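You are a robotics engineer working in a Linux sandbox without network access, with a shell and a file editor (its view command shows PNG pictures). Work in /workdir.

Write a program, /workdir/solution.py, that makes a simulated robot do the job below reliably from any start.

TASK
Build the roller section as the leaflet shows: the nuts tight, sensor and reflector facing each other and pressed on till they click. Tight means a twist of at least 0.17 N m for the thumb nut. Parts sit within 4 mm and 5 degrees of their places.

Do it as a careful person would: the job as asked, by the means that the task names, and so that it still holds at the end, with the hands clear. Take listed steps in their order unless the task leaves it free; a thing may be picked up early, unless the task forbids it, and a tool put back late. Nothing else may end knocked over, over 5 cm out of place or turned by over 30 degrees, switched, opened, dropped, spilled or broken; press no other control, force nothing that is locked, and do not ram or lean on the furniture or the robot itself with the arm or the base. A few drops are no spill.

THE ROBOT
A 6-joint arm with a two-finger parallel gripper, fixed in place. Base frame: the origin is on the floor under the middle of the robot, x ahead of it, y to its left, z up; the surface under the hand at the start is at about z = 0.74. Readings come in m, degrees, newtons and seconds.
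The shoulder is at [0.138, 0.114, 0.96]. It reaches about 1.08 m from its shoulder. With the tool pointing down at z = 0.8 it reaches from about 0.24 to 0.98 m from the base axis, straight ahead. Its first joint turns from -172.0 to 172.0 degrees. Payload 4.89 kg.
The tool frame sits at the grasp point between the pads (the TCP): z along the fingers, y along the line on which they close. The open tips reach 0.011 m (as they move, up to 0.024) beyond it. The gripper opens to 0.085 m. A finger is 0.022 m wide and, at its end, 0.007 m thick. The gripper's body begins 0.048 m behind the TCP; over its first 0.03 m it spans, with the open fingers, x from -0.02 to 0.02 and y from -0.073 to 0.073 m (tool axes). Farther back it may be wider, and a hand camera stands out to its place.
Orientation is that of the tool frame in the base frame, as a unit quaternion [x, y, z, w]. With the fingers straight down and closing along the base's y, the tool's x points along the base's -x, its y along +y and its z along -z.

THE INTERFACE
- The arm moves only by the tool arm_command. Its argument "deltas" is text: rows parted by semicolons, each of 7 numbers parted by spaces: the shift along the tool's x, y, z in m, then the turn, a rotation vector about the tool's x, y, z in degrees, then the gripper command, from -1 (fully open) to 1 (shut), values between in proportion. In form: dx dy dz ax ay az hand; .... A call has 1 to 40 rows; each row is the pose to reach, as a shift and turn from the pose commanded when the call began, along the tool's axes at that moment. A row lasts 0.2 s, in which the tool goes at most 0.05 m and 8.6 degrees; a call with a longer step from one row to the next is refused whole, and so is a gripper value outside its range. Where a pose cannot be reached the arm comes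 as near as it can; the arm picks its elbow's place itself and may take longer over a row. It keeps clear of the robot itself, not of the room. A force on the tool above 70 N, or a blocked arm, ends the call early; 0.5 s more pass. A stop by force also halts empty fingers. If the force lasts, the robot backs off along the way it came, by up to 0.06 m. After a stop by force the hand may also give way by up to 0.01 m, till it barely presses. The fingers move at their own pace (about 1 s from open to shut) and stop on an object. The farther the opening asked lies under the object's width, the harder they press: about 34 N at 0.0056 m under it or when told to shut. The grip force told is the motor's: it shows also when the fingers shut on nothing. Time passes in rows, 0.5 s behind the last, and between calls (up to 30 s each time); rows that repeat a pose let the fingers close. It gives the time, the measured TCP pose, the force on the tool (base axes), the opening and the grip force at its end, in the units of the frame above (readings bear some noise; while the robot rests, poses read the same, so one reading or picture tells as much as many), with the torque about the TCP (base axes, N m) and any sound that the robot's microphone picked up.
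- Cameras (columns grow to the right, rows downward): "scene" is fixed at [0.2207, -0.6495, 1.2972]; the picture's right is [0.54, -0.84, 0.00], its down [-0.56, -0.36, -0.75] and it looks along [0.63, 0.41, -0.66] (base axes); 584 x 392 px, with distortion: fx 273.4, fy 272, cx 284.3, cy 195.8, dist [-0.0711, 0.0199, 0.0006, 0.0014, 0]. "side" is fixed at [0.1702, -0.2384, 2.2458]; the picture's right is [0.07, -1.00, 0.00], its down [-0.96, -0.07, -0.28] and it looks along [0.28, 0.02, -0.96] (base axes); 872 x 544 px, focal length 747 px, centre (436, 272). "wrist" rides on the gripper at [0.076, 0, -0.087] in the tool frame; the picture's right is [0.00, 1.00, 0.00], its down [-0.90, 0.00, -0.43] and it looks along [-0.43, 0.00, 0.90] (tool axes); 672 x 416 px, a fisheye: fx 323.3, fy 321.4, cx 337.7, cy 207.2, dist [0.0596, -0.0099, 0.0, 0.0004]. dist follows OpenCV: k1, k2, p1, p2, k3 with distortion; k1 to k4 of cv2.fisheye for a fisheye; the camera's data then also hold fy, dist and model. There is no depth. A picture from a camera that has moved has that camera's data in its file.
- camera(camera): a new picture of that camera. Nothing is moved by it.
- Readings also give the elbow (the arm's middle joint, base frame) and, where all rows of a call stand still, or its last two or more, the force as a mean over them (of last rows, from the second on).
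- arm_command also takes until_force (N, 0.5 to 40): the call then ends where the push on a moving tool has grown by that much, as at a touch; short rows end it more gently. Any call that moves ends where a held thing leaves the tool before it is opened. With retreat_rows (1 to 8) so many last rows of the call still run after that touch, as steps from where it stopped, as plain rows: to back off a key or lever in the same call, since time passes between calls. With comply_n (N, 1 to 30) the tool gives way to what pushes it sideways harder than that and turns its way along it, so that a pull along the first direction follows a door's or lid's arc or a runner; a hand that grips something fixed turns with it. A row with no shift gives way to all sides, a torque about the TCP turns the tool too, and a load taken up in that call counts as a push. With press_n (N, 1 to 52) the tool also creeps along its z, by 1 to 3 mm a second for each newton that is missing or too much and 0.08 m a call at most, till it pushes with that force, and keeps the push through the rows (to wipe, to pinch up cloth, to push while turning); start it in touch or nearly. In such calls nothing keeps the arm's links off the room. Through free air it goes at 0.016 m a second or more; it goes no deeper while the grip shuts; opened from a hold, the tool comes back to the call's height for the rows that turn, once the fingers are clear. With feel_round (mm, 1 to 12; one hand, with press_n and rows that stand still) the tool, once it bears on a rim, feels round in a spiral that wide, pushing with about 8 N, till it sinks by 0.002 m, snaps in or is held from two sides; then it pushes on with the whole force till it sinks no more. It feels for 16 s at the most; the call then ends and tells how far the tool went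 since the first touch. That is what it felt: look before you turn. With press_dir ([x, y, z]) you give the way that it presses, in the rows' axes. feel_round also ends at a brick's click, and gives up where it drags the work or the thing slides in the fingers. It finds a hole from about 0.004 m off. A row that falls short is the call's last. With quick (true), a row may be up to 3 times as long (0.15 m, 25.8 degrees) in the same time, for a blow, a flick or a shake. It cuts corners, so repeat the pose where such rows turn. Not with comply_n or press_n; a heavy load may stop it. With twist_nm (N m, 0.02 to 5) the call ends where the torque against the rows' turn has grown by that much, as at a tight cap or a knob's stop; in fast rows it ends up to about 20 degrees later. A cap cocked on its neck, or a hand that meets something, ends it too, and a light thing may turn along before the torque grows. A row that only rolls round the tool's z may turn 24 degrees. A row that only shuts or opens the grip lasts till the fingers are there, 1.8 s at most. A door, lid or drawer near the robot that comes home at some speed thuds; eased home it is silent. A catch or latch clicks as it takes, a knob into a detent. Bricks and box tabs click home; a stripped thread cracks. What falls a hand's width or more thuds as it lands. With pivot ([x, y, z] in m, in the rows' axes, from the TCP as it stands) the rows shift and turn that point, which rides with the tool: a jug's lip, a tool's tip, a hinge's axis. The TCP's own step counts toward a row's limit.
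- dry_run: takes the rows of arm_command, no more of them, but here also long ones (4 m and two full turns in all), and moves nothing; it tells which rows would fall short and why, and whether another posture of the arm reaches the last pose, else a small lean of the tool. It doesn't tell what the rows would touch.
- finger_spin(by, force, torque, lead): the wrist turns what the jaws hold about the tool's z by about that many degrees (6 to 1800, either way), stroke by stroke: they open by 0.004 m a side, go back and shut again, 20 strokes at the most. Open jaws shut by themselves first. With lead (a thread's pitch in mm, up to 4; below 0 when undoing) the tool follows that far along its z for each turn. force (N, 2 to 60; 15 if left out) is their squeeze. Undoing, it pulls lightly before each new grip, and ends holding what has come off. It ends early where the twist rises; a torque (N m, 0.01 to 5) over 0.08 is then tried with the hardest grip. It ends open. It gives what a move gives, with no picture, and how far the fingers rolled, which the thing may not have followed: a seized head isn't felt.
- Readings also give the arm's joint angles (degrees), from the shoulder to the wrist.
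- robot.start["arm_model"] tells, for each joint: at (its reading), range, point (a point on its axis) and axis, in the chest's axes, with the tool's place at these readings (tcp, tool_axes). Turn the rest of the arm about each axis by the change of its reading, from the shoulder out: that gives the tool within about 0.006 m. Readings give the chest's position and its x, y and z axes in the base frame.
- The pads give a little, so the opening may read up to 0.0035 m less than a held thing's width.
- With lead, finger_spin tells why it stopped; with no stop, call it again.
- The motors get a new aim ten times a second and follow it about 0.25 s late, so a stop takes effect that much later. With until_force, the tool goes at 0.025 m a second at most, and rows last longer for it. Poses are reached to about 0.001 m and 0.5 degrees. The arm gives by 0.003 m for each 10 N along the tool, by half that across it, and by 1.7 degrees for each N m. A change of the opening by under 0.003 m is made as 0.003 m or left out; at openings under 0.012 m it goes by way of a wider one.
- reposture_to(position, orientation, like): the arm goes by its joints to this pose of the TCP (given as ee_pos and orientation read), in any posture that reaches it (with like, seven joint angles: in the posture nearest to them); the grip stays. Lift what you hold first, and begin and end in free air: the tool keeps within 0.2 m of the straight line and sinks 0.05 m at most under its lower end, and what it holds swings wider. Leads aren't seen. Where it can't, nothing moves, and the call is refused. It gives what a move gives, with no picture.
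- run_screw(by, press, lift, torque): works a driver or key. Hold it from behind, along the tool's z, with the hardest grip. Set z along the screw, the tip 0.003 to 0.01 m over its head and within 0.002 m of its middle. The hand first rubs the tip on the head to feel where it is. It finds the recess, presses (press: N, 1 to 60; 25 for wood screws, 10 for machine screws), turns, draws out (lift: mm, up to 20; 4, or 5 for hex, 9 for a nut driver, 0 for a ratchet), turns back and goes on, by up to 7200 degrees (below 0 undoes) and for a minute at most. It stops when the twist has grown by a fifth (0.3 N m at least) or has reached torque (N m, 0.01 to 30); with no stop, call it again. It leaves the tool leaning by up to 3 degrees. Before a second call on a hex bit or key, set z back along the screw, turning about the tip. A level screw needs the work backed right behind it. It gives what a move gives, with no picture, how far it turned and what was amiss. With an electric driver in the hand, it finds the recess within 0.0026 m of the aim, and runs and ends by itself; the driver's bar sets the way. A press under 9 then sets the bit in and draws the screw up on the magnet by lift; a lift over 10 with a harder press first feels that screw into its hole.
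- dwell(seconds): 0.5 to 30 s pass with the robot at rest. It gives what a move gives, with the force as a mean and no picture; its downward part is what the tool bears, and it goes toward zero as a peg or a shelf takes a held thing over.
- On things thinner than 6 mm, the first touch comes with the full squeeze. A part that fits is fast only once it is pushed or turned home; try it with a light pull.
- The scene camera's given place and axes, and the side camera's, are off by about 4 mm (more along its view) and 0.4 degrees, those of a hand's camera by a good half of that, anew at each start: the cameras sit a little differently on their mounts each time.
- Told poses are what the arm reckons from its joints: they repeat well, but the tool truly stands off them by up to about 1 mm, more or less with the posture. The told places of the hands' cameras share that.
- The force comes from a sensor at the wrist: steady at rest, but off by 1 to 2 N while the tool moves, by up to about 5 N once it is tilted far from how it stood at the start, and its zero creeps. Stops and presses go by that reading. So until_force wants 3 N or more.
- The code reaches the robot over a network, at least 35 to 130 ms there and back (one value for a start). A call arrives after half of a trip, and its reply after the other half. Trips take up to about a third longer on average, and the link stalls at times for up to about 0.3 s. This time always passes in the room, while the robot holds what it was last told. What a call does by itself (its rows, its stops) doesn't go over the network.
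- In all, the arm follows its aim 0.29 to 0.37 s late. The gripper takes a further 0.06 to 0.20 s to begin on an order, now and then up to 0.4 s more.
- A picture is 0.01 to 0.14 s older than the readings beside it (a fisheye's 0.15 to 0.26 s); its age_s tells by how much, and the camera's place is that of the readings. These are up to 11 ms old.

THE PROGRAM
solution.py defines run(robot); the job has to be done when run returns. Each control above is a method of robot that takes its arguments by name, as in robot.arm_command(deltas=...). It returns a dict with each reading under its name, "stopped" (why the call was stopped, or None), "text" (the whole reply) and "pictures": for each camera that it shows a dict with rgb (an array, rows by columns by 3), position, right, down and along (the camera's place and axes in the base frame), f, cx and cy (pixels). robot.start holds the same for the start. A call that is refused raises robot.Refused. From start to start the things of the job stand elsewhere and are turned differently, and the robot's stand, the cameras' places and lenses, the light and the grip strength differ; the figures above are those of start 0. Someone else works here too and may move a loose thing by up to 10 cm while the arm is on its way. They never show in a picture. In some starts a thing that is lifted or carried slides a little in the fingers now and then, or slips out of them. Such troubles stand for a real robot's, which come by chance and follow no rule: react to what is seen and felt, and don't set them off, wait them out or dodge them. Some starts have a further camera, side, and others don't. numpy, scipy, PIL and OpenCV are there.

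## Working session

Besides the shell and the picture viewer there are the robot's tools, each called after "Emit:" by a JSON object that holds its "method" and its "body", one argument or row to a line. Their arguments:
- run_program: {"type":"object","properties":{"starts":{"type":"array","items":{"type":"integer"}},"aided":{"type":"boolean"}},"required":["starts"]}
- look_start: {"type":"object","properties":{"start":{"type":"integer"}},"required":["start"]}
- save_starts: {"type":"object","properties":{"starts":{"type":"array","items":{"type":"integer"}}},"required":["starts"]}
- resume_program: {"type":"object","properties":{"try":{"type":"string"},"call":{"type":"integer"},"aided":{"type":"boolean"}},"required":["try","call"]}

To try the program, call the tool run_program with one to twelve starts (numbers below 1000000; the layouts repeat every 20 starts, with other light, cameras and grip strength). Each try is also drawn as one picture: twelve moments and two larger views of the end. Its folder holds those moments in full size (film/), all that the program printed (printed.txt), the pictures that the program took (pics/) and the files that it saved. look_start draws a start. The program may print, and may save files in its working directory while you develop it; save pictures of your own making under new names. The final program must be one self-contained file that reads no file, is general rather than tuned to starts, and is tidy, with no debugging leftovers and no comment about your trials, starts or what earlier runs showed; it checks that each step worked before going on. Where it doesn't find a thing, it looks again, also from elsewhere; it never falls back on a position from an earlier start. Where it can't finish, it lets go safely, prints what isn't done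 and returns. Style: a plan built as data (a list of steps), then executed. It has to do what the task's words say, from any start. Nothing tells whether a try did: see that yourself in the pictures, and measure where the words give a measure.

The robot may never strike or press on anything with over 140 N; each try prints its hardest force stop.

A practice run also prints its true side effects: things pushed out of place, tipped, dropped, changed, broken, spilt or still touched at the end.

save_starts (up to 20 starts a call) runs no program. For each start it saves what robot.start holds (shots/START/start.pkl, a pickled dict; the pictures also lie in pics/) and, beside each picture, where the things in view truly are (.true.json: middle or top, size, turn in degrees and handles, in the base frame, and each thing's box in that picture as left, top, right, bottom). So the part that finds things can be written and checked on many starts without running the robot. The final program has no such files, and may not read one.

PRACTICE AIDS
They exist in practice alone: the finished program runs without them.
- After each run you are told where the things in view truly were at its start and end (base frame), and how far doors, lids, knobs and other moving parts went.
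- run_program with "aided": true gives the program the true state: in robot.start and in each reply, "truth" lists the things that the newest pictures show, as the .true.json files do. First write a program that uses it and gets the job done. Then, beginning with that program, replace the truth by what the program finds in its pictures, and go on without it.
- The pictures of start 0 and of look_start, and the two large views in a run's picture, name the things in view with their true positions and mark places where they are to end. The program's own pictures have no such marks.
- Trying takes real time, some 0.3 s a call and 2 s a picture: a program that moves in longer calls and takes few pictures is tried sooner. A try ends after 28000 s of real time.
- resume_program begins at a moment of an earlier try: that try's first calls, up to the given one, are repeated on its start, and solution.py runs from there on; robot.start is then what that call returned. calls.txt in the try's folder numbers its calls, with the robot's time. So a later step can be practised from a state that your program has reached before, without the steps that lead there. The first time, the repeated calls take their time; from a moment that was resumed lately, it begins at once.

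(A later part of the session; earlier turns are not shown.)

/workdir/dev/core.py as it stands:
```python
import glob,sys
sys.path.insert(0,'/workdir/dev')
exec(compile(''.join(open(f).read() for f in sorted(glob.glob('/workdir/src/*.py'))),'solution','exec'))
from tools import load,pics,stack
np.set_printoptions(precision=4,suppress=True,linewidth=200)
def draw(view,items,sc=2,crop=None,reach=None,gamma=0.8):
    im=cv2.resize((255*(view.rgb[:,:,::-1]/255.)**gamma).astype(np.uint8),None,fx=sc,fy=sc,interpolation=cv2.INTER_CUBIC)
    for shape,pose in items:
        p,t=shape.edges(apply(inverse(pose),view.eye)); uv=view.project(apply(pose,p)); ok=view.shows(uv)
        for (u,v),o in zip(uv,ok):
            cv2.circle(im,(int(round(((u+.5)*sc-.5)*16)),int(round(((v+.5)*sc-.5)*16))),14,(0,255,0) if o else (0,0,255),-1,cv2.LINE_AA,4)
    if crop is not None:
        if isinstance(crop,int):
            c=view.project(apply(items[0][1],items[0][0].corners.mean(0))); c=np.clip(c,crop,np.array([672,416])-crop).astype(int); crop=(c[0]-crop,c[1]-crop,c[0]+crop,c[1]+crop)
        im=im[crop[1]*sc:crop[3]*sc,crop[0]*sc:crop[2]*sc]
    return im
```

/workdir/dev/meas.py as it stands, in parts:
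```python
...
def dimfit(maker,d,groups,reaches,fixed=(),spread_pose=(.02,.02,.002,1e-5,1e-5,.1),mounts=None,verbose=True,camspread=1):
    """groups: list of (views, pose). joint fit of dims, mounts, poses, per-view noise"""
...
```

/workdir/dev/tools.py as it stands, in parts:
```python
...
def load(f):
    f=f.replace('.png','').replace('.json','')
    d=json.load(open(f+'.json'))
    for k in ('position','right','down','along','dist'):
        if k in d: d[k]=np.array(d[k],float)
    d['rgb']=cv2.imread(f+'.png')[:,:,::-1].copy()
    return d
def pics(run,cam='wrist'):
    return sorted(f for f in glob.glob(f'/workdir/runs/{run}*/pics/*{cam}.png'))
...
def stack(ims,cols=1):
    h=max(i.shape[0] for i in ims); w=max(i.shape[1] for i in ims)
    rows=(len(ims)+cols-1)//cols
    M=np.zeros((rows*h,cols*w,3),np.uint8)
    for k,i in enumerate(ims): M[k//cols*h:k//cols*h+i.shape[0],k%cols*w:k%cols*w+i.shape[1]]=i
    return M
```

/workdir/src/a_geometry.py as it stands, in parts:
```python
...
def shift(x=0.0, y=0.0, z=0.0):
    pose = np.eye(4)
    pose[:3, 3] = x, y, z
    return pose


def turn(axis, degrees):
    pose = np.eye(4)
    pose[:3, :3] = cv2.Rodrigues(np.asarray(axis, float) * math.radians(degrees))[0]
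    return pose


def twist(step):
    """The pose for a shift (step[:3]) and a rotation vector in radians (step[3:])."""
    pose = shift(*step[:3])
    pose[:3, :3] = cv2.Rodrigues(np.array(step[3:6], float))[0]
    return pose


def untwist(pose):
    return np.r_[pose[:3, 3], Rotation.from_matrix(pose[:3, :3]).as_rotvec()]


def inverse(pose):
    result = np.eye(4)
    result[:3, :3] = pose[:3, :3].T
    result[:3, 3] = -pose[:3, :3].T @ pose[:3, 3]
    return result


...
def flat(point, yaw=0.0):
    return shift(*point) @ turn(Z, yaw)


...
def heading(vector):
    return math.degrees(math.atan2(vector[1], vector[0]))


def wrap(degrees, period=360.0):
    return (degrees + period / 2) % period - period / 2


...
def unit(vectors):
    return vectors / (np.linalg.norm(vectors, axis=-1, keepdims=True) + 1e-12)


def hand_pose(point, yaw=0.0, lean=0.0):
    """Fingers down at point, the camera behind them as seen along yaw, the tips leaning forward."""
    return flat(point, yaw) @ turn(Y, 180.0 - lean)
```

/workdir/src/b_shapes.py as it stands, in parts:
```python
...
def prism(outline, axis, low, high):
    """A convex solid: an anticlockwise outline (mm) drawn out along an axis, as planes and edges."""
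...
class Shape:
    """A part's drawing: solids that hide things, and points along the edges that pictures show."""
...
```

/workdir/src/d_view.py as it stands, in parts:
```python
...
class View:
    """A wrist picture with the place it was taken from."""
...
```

View /workdir/v/m.png

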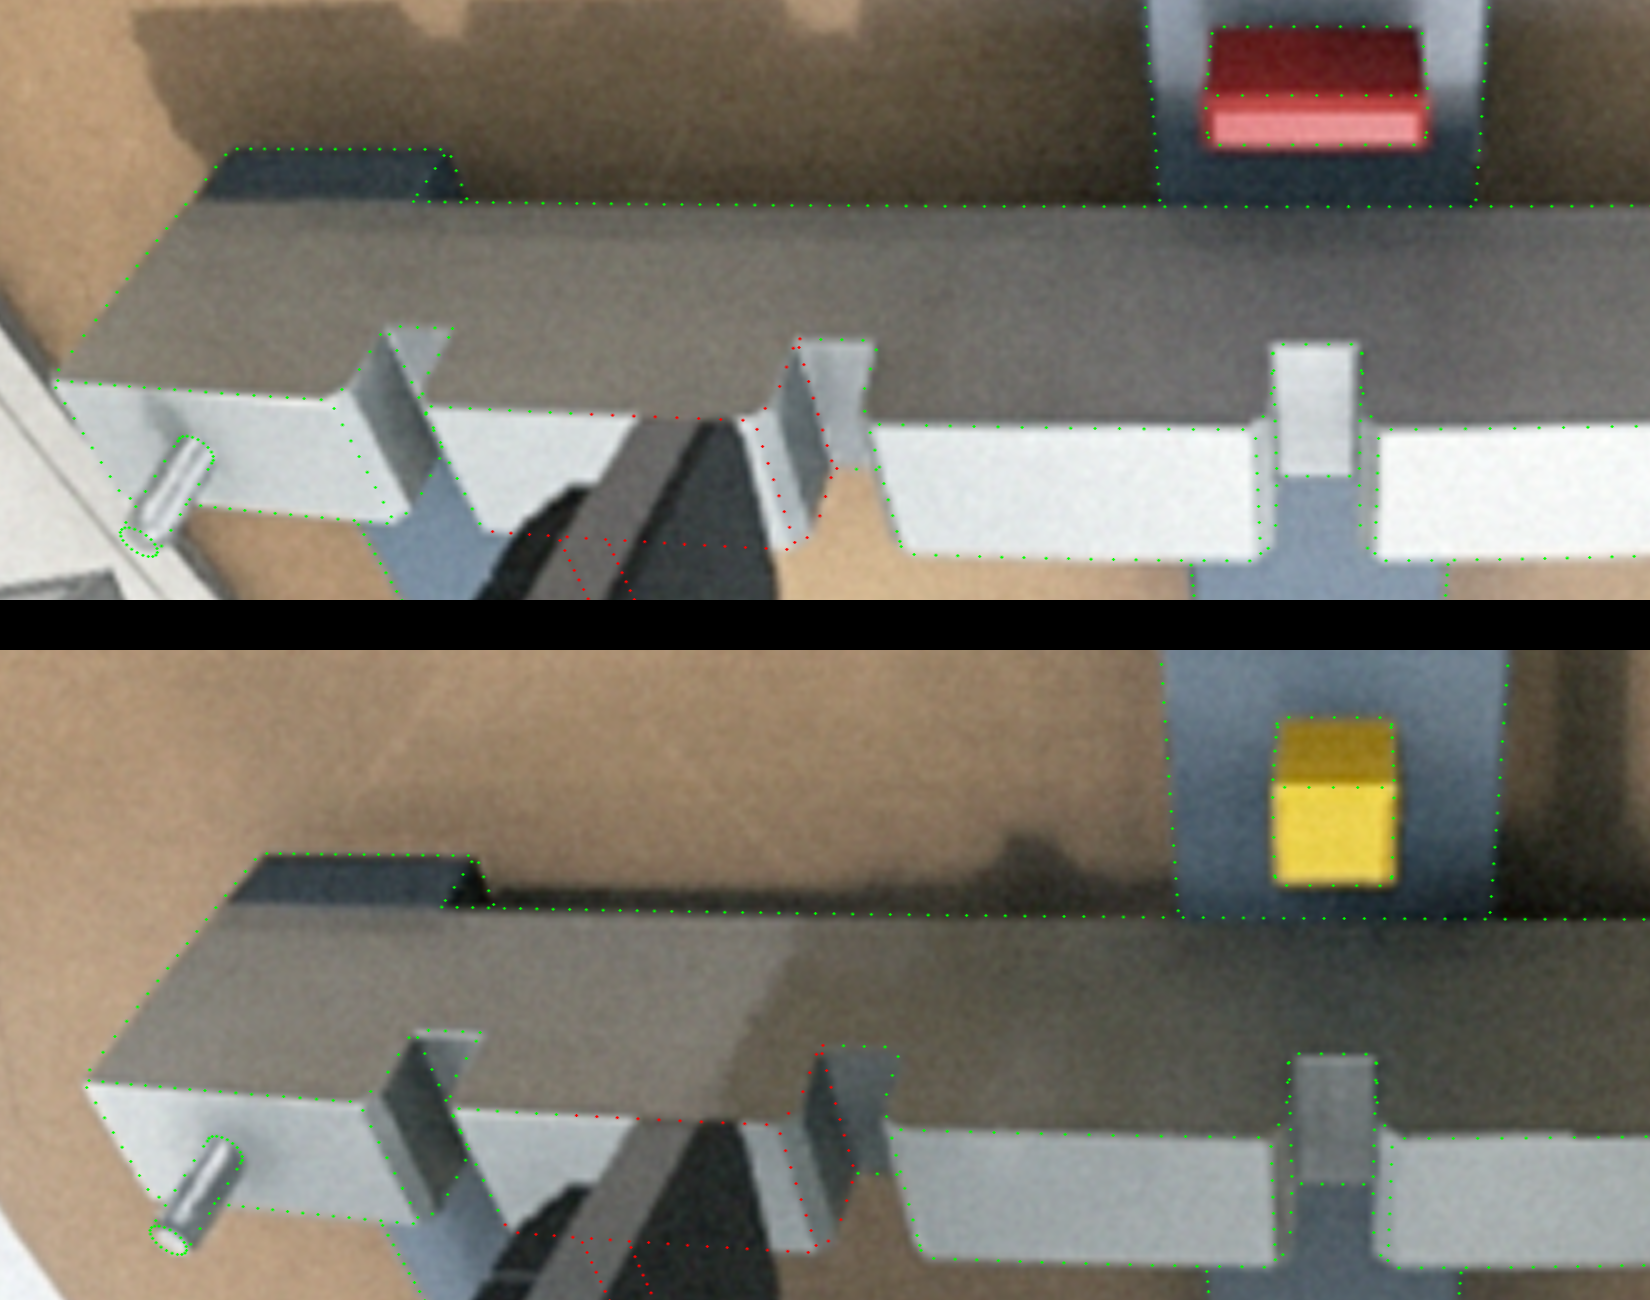

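```bash
cd /workdir/dev; export OMP_NUM_THREADS=1 OPENBLAS_NUM_THREADS=1; cat > meas2.py <<'EOF'
from meas import *
import pickle
d,mounts,poses=pickle.load(open('frame_fit.pkl','rb'))
F=pics('003')[1:]; G=pics('002')
VA=lambda ii:[View(load(F[i]),0.085,twist(mounts[0])) for i in ii]
VB=lambda ii:[View(load(G[i]),0.085,twist(mounts[1])) for i in ii]
import meas
def run(maker,d,groups,ms,reaches=(8,6,5,4,3,3,2,2,2),**kw):
    for g,m in zip(groups,ms):
        for v in g[0]: v.told=v.told@twist(m)
    return dimfit(maker,d,groups,reaches,verbose=False,camspread=0.003,**kw)
out=[]
def guide(d):
    return Shape([box(-d['L'],d['L'],-d['w'],d['w'],0,d['t']),prism([(d['t'],-d['b']),(d['h'],-d['a']),(d['h'],d['a']),(d['t'],d['b'])],1,-d['w'],-d['wi'])],holes=[(2,(s*d['hx'],0),d['hr'],d['t']) for s in (-1,1)])
gs=[(VA([9,10,11,15,16]),flat((0.545,-0.245,0.74),-174)),(VA([9,10,11,15]),flat((0.595,-0.307,0.74),-1))]
d,_,P=run(guide,dict(L=145,w=10,t=4,b=92,a=78,h=30,wi=6,hx=130,hr=3.2),gs,[mounts[0]]*2,spread_pose=(.01,.01,.0003,1e-5,1e-5,.1))
out+=[draw(gs[0][0][4],[(guide(d),P[0])],3,(320,30,620,150)),draw(gs[0][0][2],[(guide(d),P[0])],3,(220,30,520,250))]
def sensor(d):
    return Shape([box(-d['fx'],d['fx'],-d['fy'],d['fy'],0,d['fz']),box(-d['nx'],d['nx'],-d['ny'],d['ny'],d['fz'],d['hz']),box(-d['hx'],d['hx'],-d['h0'],d['h1'],d['hz'],d['top'])],spacing=1)
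gs=[(VA([0,1,2,3,8]),flat((0.471,-0.385,0.754),-177)@turn(X,90)@shift(z=-0.045))]
d,_,P=run(sensor,dict(fx=17,fy=14,fz=20,nx=9,ny=8,hz=58,hx=15,h0=13,h1=13,top=90),gs,[mounts[0]],spread_pose=(.01,.001,.01,.02,.1,.002))
print(P[0]); out+=[draw(gs[0][0][i],[(sensor(d),P[0])],3,(190,70,490,320)) for i in (2,3)]
gs=[(VA([6,7]),flat((0.479,-0.521,0.751),-33)@turn(X,96)@shift(z=-0.046)),(VB([6]),flat((0.467,-0.505,0.751),-134)@turn(X,96)@shift(z=-0.046))]
d,_,P=run(sensor,dict(fx=17,fy=14,fz=20,nx=9,ny=6,hz=58,hx=20,h0=5,h1=6,top=92),gs,mounts,spread_pose=(.01,.001,.01,.02,.1,.002))
print(P[0]); out+=[draw(gs[0][0][i],[(sensor(d),P[0])],3,(190,70,490,320)) for i in (0,1)]
def nut(d): return Shape(rods=[(2,(0,0),d['r'],0,d['h'])],holes=[(2,(0,0),d['hr'],d['h'])],spacing=1)
gs=[(VA([0,1,2,3,8]),flat((0.414,-0.358,0.74)))]
d,_,P=run(nut,dict(r=12.5,h=16,hr=3),gs,[mounts[0]],spread_pose=(.01,.01,.001,1e-5,1e-5,1e-5))
def roller(d): return Shape(rods=[(1,(0,0),d['r'],-d['l'],d['l']),(1,(0,0),d['ar'],-d['L'],d['L'])])
gs=[(VB([5]),flat((0.58,0.214,0.764),90))]
d,_,P=run(roller,dict(r=15,l=80,ar=4,L=97),gs,[mounts[1]],spread_pose=(.01,.01,.0001,1e-5,1e-5,.1))
cv2.imwrite('/workdir/v/m.png',stack(out,2))
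v=gs[0][0][0]; cv2.imwrite('/workdir/v/m2.png',draw(v,[(roller(d),P[0])],4,(160,50,530,360),gamma=0.55))
EOF
python3 meas2.py
```

```text
{'L': 144.78, 'w': 9.97, 't': 5.04, 'b': 94.52, 'a': 79.76, 'h': 28.93, 'wi': 5.03, 'hx': 129.87, 'hr': 3.5}
mount [ 0.0003 -0.0017 -0.0004] [0.0001 0.     0.    ] pose [0.8001 0.5157 0.4139] [ 0.      0.     -0.4426]
mount [-0.0007 -0.001   0.0001] [ 0. -0. -0.] pose [-1.0405 -0.4258  0.3187] [ 0.      0.     -0.2798]
{'fx': 16.7, 'fy': 13.61, 'fz': 19.81, 'nx': 9.06, 'ny': 8.48, 'hz': 58.08, 'hx': 14.46, 'h0': 10.69, 'h1': 12.41, 'top': 89.64}
mount [0.0017 0.0001 0.0003] [ 0.  0. -0.] pose [ 1.1345 -0.2254  0.3019] [ 0.4507 -0.211  -0.0899]
[[-0.9988 -0.002  -0.0486  0.4722]
 [-0.0487  0.0078  0.9988 -0.4297]
 [-0.0016  1.     -0.0079  0.7538]
 [ 0.      0.      0.      1.    ]]
{'fx': 17.83, 'fy': 13.48, 'fz': 19.61, 'nx': 9.03, 'ny': 5.45, 'hz': 58.59, 'hx': 19.54, 'h0': 5.1, 'h1': 6.61, 'top': 91.25}
mount [ 0.0003  0.     -0.    ] [0. 0. 0.] pose [-0.2884 -0.3893  0.6607] [ 0.4182 -0.3597  0.0152]
mount [-0.     -0.      0.0001] [ 0. -0. -0.] pose [-0.7886  0.6835  1.1249] [ 0.5388  0.3167 -0.0033]
[[ 0.8352 -0.0611 -0.5465  0.5033]
 [-0.5499 -0.0936 -0.83   -0.483 ]
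 [-0.0004  0.9937 -0.1118  0.7554]
 [ 0.      0.      0.      1.    ]]
{'r': 12.54, 'h': 14.39, 'hr': 2.94}
mount [-0.0002 -0.0003  0.0003] [ 0. -0.  0.] pose [-0.9918  0.5041  0.8034] [-0. -0. -0.]
{'r': 15.96, 'l': 80.07, 'ar': 3.54, 'L': 96.2}
mount [-0. -0. -0.] [-0. -0.  0.] pose [ 1.515  -0.2543 -0.0003] [0.     0.     0.0454]
```

View /workdir/v/m.png

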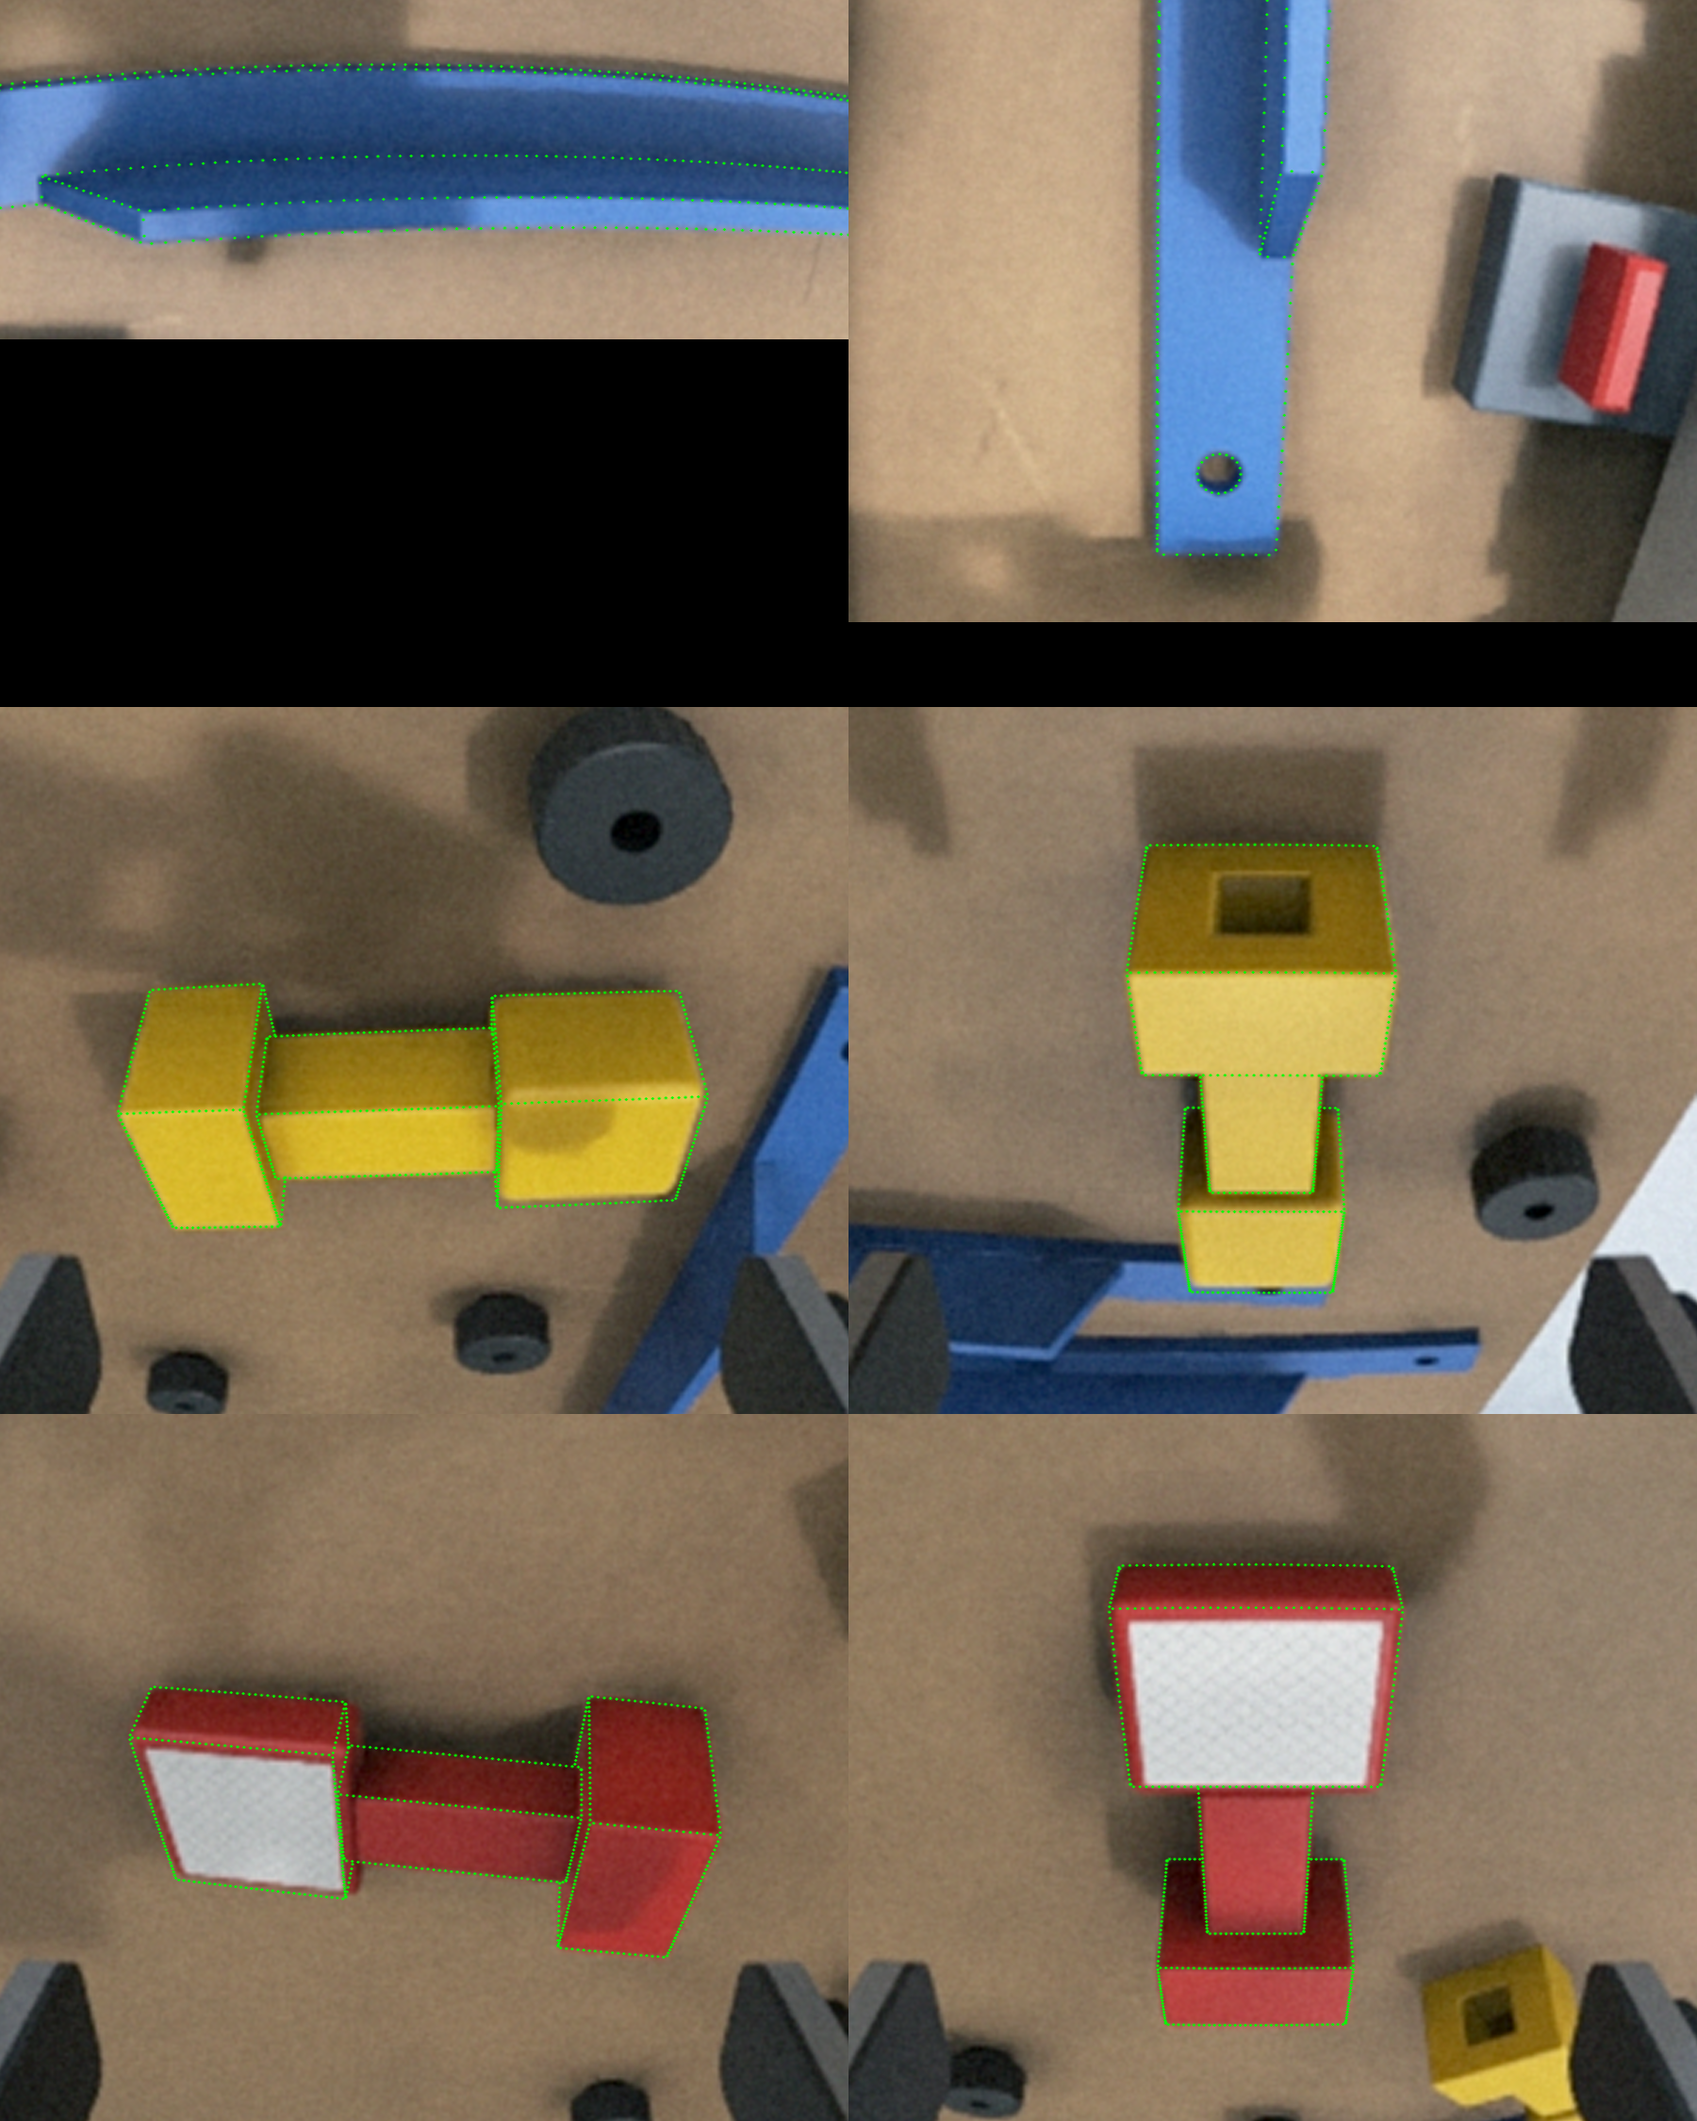

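View /workdir/v/m2.png

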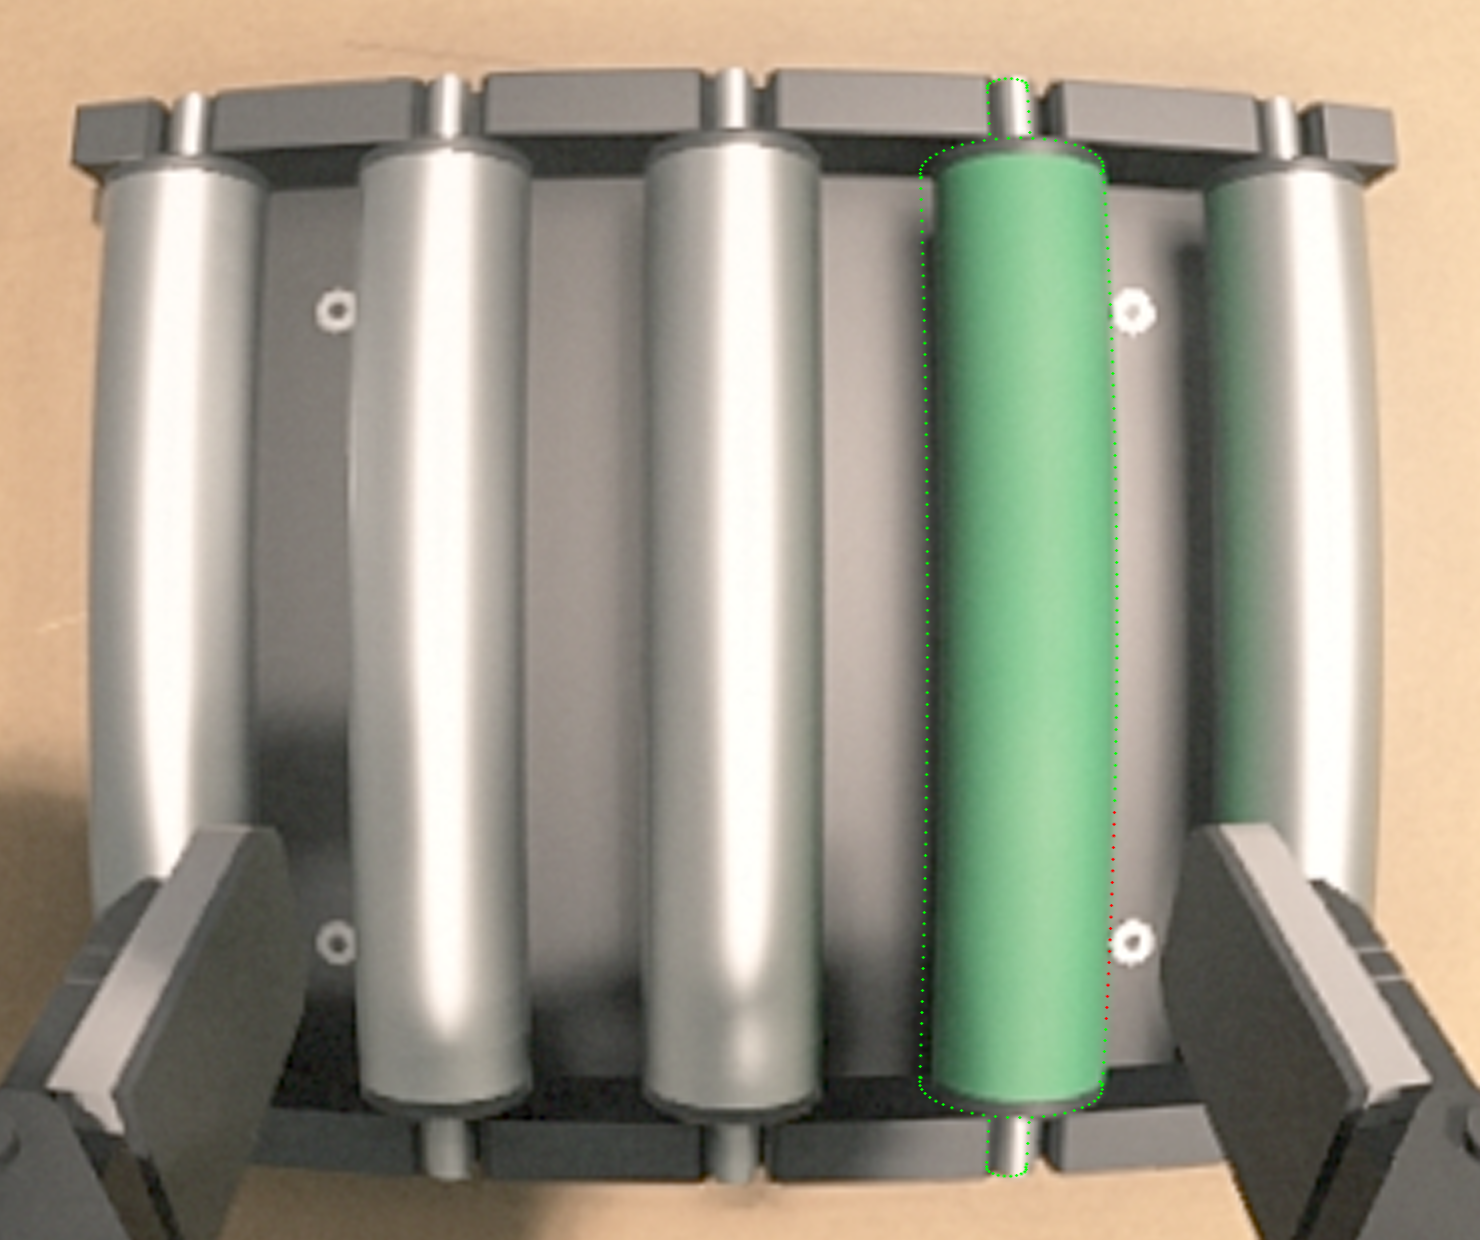

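```bash
cd /workdir; cat > src/c_parts.py <<'EOF'


# ---------------------------------------------------------------- the kit (mm, in each part's own axes)
# The frame's x runs along its rails, its y towards the yellow peg, its z up from the bench.

SLOTS = (-100, -50, 0, 50, 100)
BRAKE_SLOT = 50
STUDS = [(x, y) for y in (-93, 93) for x in (-130, 130)]
RAIL_TOP, STUD_TOP, AXLE_LEVEL, BAR_TOP, PEG_TOP, PEG_Y = 46, 60.5, 38, 11, 24.5, 124
FLANGE = 5


def frame_shape():
    solids = [box(-18, 18, -140, 140, 0, BAR_TOP), box(-148, -112, -103, 103, 0, BAR_TOP),
              box(112, 148, -103, 103, 0, BAR_TOP), box(-6, 6, PEG_Y - 6, PEG_Y + 6, BAR_TOP, PEG_TOP),
              box(-11, 11, -PEG_Y - 3, -PEG_Y + 3, BAR_TOP, PEG_TOP)]
    cuts = [-147.7] + [x + half for x in SLOTS for half in (-4.5, 4.5)] + [147.7]
    for y0, y1 in ((-103, -83), (83, 103)):
        solids.append(box(cuts[0], cuts[-1], y0, y1, BAR_TOP, 33.9))
        for a, b in zip(cuts[::2], cuts[1::2]):
            first, last = a + (1.4 if a > cuts[0] else 0), b - (1.4 if b < cuts[-1] else 0)
            solids.append(prism([(33.9, a), (42.5, a), (RAIL_TOP, first), (RAIL_TOP, last), (42.5, b), (33.9, b)],
                                1, y0, y1))
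    return Shape(solids, [(2, stud, 2.45, RAIL_TOP, STUD_TOP) for stud in STUDS], spacing=3)


FRAME = frame_shape()
ROLLER = Shape(rods=[(1, (0, 0), 15, -80, 80), (1, (0, 0), 3.9, -97, 97)])
GUIDE = Shape([box(-145, 145, -10, 10, 0, FLANGE),
               prism([(FLANGE, -94.7), (29, -80), (29, 80), (FLANGE, 94.7)], 1, -10, -5)],
              holes=[(2, (x, 0), 3.5, FLANGE) for x in (-130, 130)])
NUT = Shape(rods=[(2, (0, 0), 12.5, 0, 15.5)], holes=[(2, (0, 0), 3, 15.5)], spacing=1)
SENSOR = Shape([box(-16.8, 16.8, -13.7, 13.7, 0, 19.9), box(-9, 9, -8.5, 8.5, 19.9, 58.2),
                box(-14.5, 14.5, -11, 12, 58.2, 89.6)], spacing=1.2)
REFLECTOR = Shape([box(-17.8, 17.8, -13.7, 13.7, 0, 19.8), box(-9, 9, -5.5, 5.5, 19.8, 56.6),
                   box(-19.6, 19.6, -5.2, 6.2, 56.6, 91.4)], spacing=1.2)
EOF
cat > src/g_arm.py <<'EOF'


# ---------------------------------------------------------------- the arm

FULL_OPENING = 0.085
CAMERA = np.array([0.076, 0.0, -0.087])
CAMERA_TILT = 25.4


def tip_reach(opening):
    """How far the finger tips stand beyond the TCP."""
    return 0.0572 * math.sqrt(1 - (opening / 0.1143 - 0.1) ** 2) - 0.0329


class Kinematics:
    """Joint angles and wrist places for a tool pose, in the posture that the arm starts in."""

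    def __init__(self, start):
        model = start['arm_model']
        points, side = np.array(model['point']), np.array(model['axis'][1])
        self.base = points[0] + start['chest position']
        self.upper, self.fore = (np.linalg.norm(np.cross(points[b] - points[a], side)) for a, b in ((1, 3), (3, 4)))
        self.link = np.linalg.norm(points[6] - points[5])
        self.offset = side @ (points[6] - points[0])
        self.hand = np.linalg.norm(model['tcp'] - points[6])
        self.limits = np.array(model['range'])[[0, 1, 3, 4, 5, 6]]

    def solve(self, pose):
        """The six angles and the places of elbow and wrist joints, or None beyond the arm's length."""
        fingers = pose[:3, 2]
        wrist = pose[:3, 3] - self.hand * fingers - self.base
        pan = math.atan2(wrist[1], wrist[0]) - math.asin(min(1.0, self.offset / math.hypot(*wrist[:2])))
        out, side = np.array([math.cos(pan), math.sin(pan), 0]), np.array([-math.sin(pan), math.cos(pan), 0])
        across = unit(np.cross(side, fingers))
        second = wrist + self.link * across
        ahead, up = second @ out, second[2]
        cosine = (ahead ** 2 + up ** 2 - self.upper ** 2 - self.fore ** 2) / (2 * self.upper * self.fore)
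        if abs(cosine) >= 1:
            return None
        elbow = math.acos(cosine)
        shoulder = math.atan2(ahead, up) - math.atan2(self.fore * math.sin(elbow), self.upper + self.fore * cosine)
        pitch = shoulder + elbow - math.atan2(across[2], -across @ out)
        roll = math.atan2(-across @ pose[:3, 1], across @ pose[:3, 0])
        angles = np.degrees([pan, shoulder, elbow, pitch, math.acos(side @ fingers), roll])
        joint = self.upper * (out * math.sin(shoulder) + Z * math.cos(shoulder))
        return angles, self.base + np.array([joint, second - side * self.offset, second, wrist])

    def reaches(self, pose, margin=1.0):
        """Whether the pose is well inside the joints' ranges and away from stretched postures."""
        solution = self.solve(pose)
        if solution is None:
            return False
        room = np.minimum(solution[0] - self.limits[:, 0], self.limits[:, 1] - solution[0])
        return bool((room > margin * np.array([5, 5, 16, 8, 5, 4])).all() and 22 < solution[0][4] < 158)

    def line(self, start, goal, step=0.04, swing=7.5):
        """Poses along a straight way that turns the wrist round the side on which it has room."""
        ends = []
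        for pose in (start, goal):
            axis = np.cross(-Z, pose[:3, 2])
            lean = unit(axis) * math.atan2(np.linalg.norm(axis), -pose[2, 2])
            yaw = heading(-(twist(np.r_[0, 0, 0, -lean]) @ pose)[:3, 0])
            solution = self.solve(pose)
            near = solution[0][0] - solution[0][5] if solution else ends[0][6] if ends else yaw
            ends.append(np.r_[pose[:3, 3], lean, near + wrap(yaw - near)])
        change = ends[1] - ends[0]
        angle = math.hypot(math.degrees(np.linalg.norm(change[3:6])), change[6])
        count = max(1, math.ceil(max(np.linalg.norm(change[:3]) / step, angle / swing) - 1e-6))
        values = ends[0] + np.arange(1, count + 1)[:, None] / count * change
        return [twist(v[:6]) @ hand_pose((0, 0, 0), v[6]) for v in values]


class Arm:
    """Moves the tool to poses in the base frame and keeps the latest readings."""

    def __init__(self, robot):
        self.robot = robot
        self.kinematics = Kinematics(robot.start)
        self.jaws = -1.0
        self.sounds = ''
        self.take(robot.start)

    def take(self, reply):
        self.reply = reply
        self.pose = shift(*reply['ee_pos'])
        self.pose[:3, :3] = Rotation.from_quat(reply['orientation']).as_matrix()
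        self.opening = reply['opening']
        self.force = np.array(reply.get('mean force', reply['contact_force']))
        self.sounds += str(reply.get('sound', ''))
        return reply

    def send(self, poses, **options):
        """Runs one row for each pose; tells whether the arm went all the way without a stop."""
        origin = self.pose
        for first in range(0, len(poses), 40):
            batch = poses[first:first + 40]
            steps = [untwist(inverse(origin) @ pose) for pose in batch]
            rows = '; '.join(' '.join('%.5f' % v for v in (*s[:3], *np.degrees(s[3:]), self.jaws)) for s in steps)
            if self.take(self.robot.arm_command(deltas=rows, **options))['stopped']:
                return False
            origin = batch[-1]
        return gap(self.pose, origin)[0] < 0.01

    def path(self, waypoints, **pace):
        poses = [self.pose]
        for waypoint in waypoints:
            poses += self.kinematics.line(poses[-1], waypoint, **pace)
        return poses[1:]

    def move(self, *waypoints, step=0.04, swing=7.5, **options):
        poses = self.path(waypoints, step=step, swing=swing)
        return self.send(poses + poses[-1:], **options)

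    def set_opening(self, opening):
        self.jaws = float(np.clip(1 - 2 * opening / FULL_OPENING, -1, 1))
        self.send([self.pose])
EOF
cat > dev/log.py <<'EOF'


class Logged:
    def __init__(self, robot):
        self._r = robot; self.start = robot.start; self.Refused = robot.Refused; self.log = []; self.n = 0
    def __getattr__(self, name):
        f = getattr(self._r, name)
        def call(**kw):
            r = f(**kw); self.n += 1
            self.log.append((self.n, name, kw, {k: v for k, v in r.items() if k != 'pictures'}))
            extra = [l for l in r['text'].split('\n') if l.split(':')[0] not in ('time_s','ee_pos','orientation','contact_force','mean force','ft_torque','opening','grasp_force','joint angles','elbow','chest position','chest axes',"joints allow a turn about the tool's z of",'taken')]
            if name != 'camera' and (extra or name != 'arm_command'):
                print('  #%d' % self.n, name, {k: v for k, v in kw.items() if k != 'deltas'}, r.get('time_s'), r.get('ee_pos'), r.get('contact_force'), r.get('ft_torque'), r.get('opening'), extra)
            return r
        return call
    def save(self):
        import pickle
        pickle.dump(self.log, open('log.pkl', 'wb'))
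EOF
cat > dev/e2.py <<'EOF'

def eye_pose(eye, yaw, lean):
    return hand_pose(eye, yaw, lean) @ shift(*-CAMERA)

def run(robot):
    robot = Logged(robot)
    a = Arm(robot)
    for x, y, lean in [(0.62, 0.22, -14), (0.62, -0.08, -14), (0.56, -0.42, -16), (0.66, -0.42, 8), (0.66, -0.08, 8)]:
        p = eye_pose((x, y, 1.19), heading((x, y)) * 0.4, lean)
        ok = a.move(p)
        print(ok, a.kinematics.solve(a.pose)[0].round(1), a.reply['joint angles'], a.kinematics.solve(a.pose)[1][0].round(3), a.reply['elbow'])
        robot.camera(camera='wrist')
    robot.save()
EOF
cat src/*.py dev/log.py dev/e2.py > solution.py; python3 -c "import solution"
```

```text
(no output)
```

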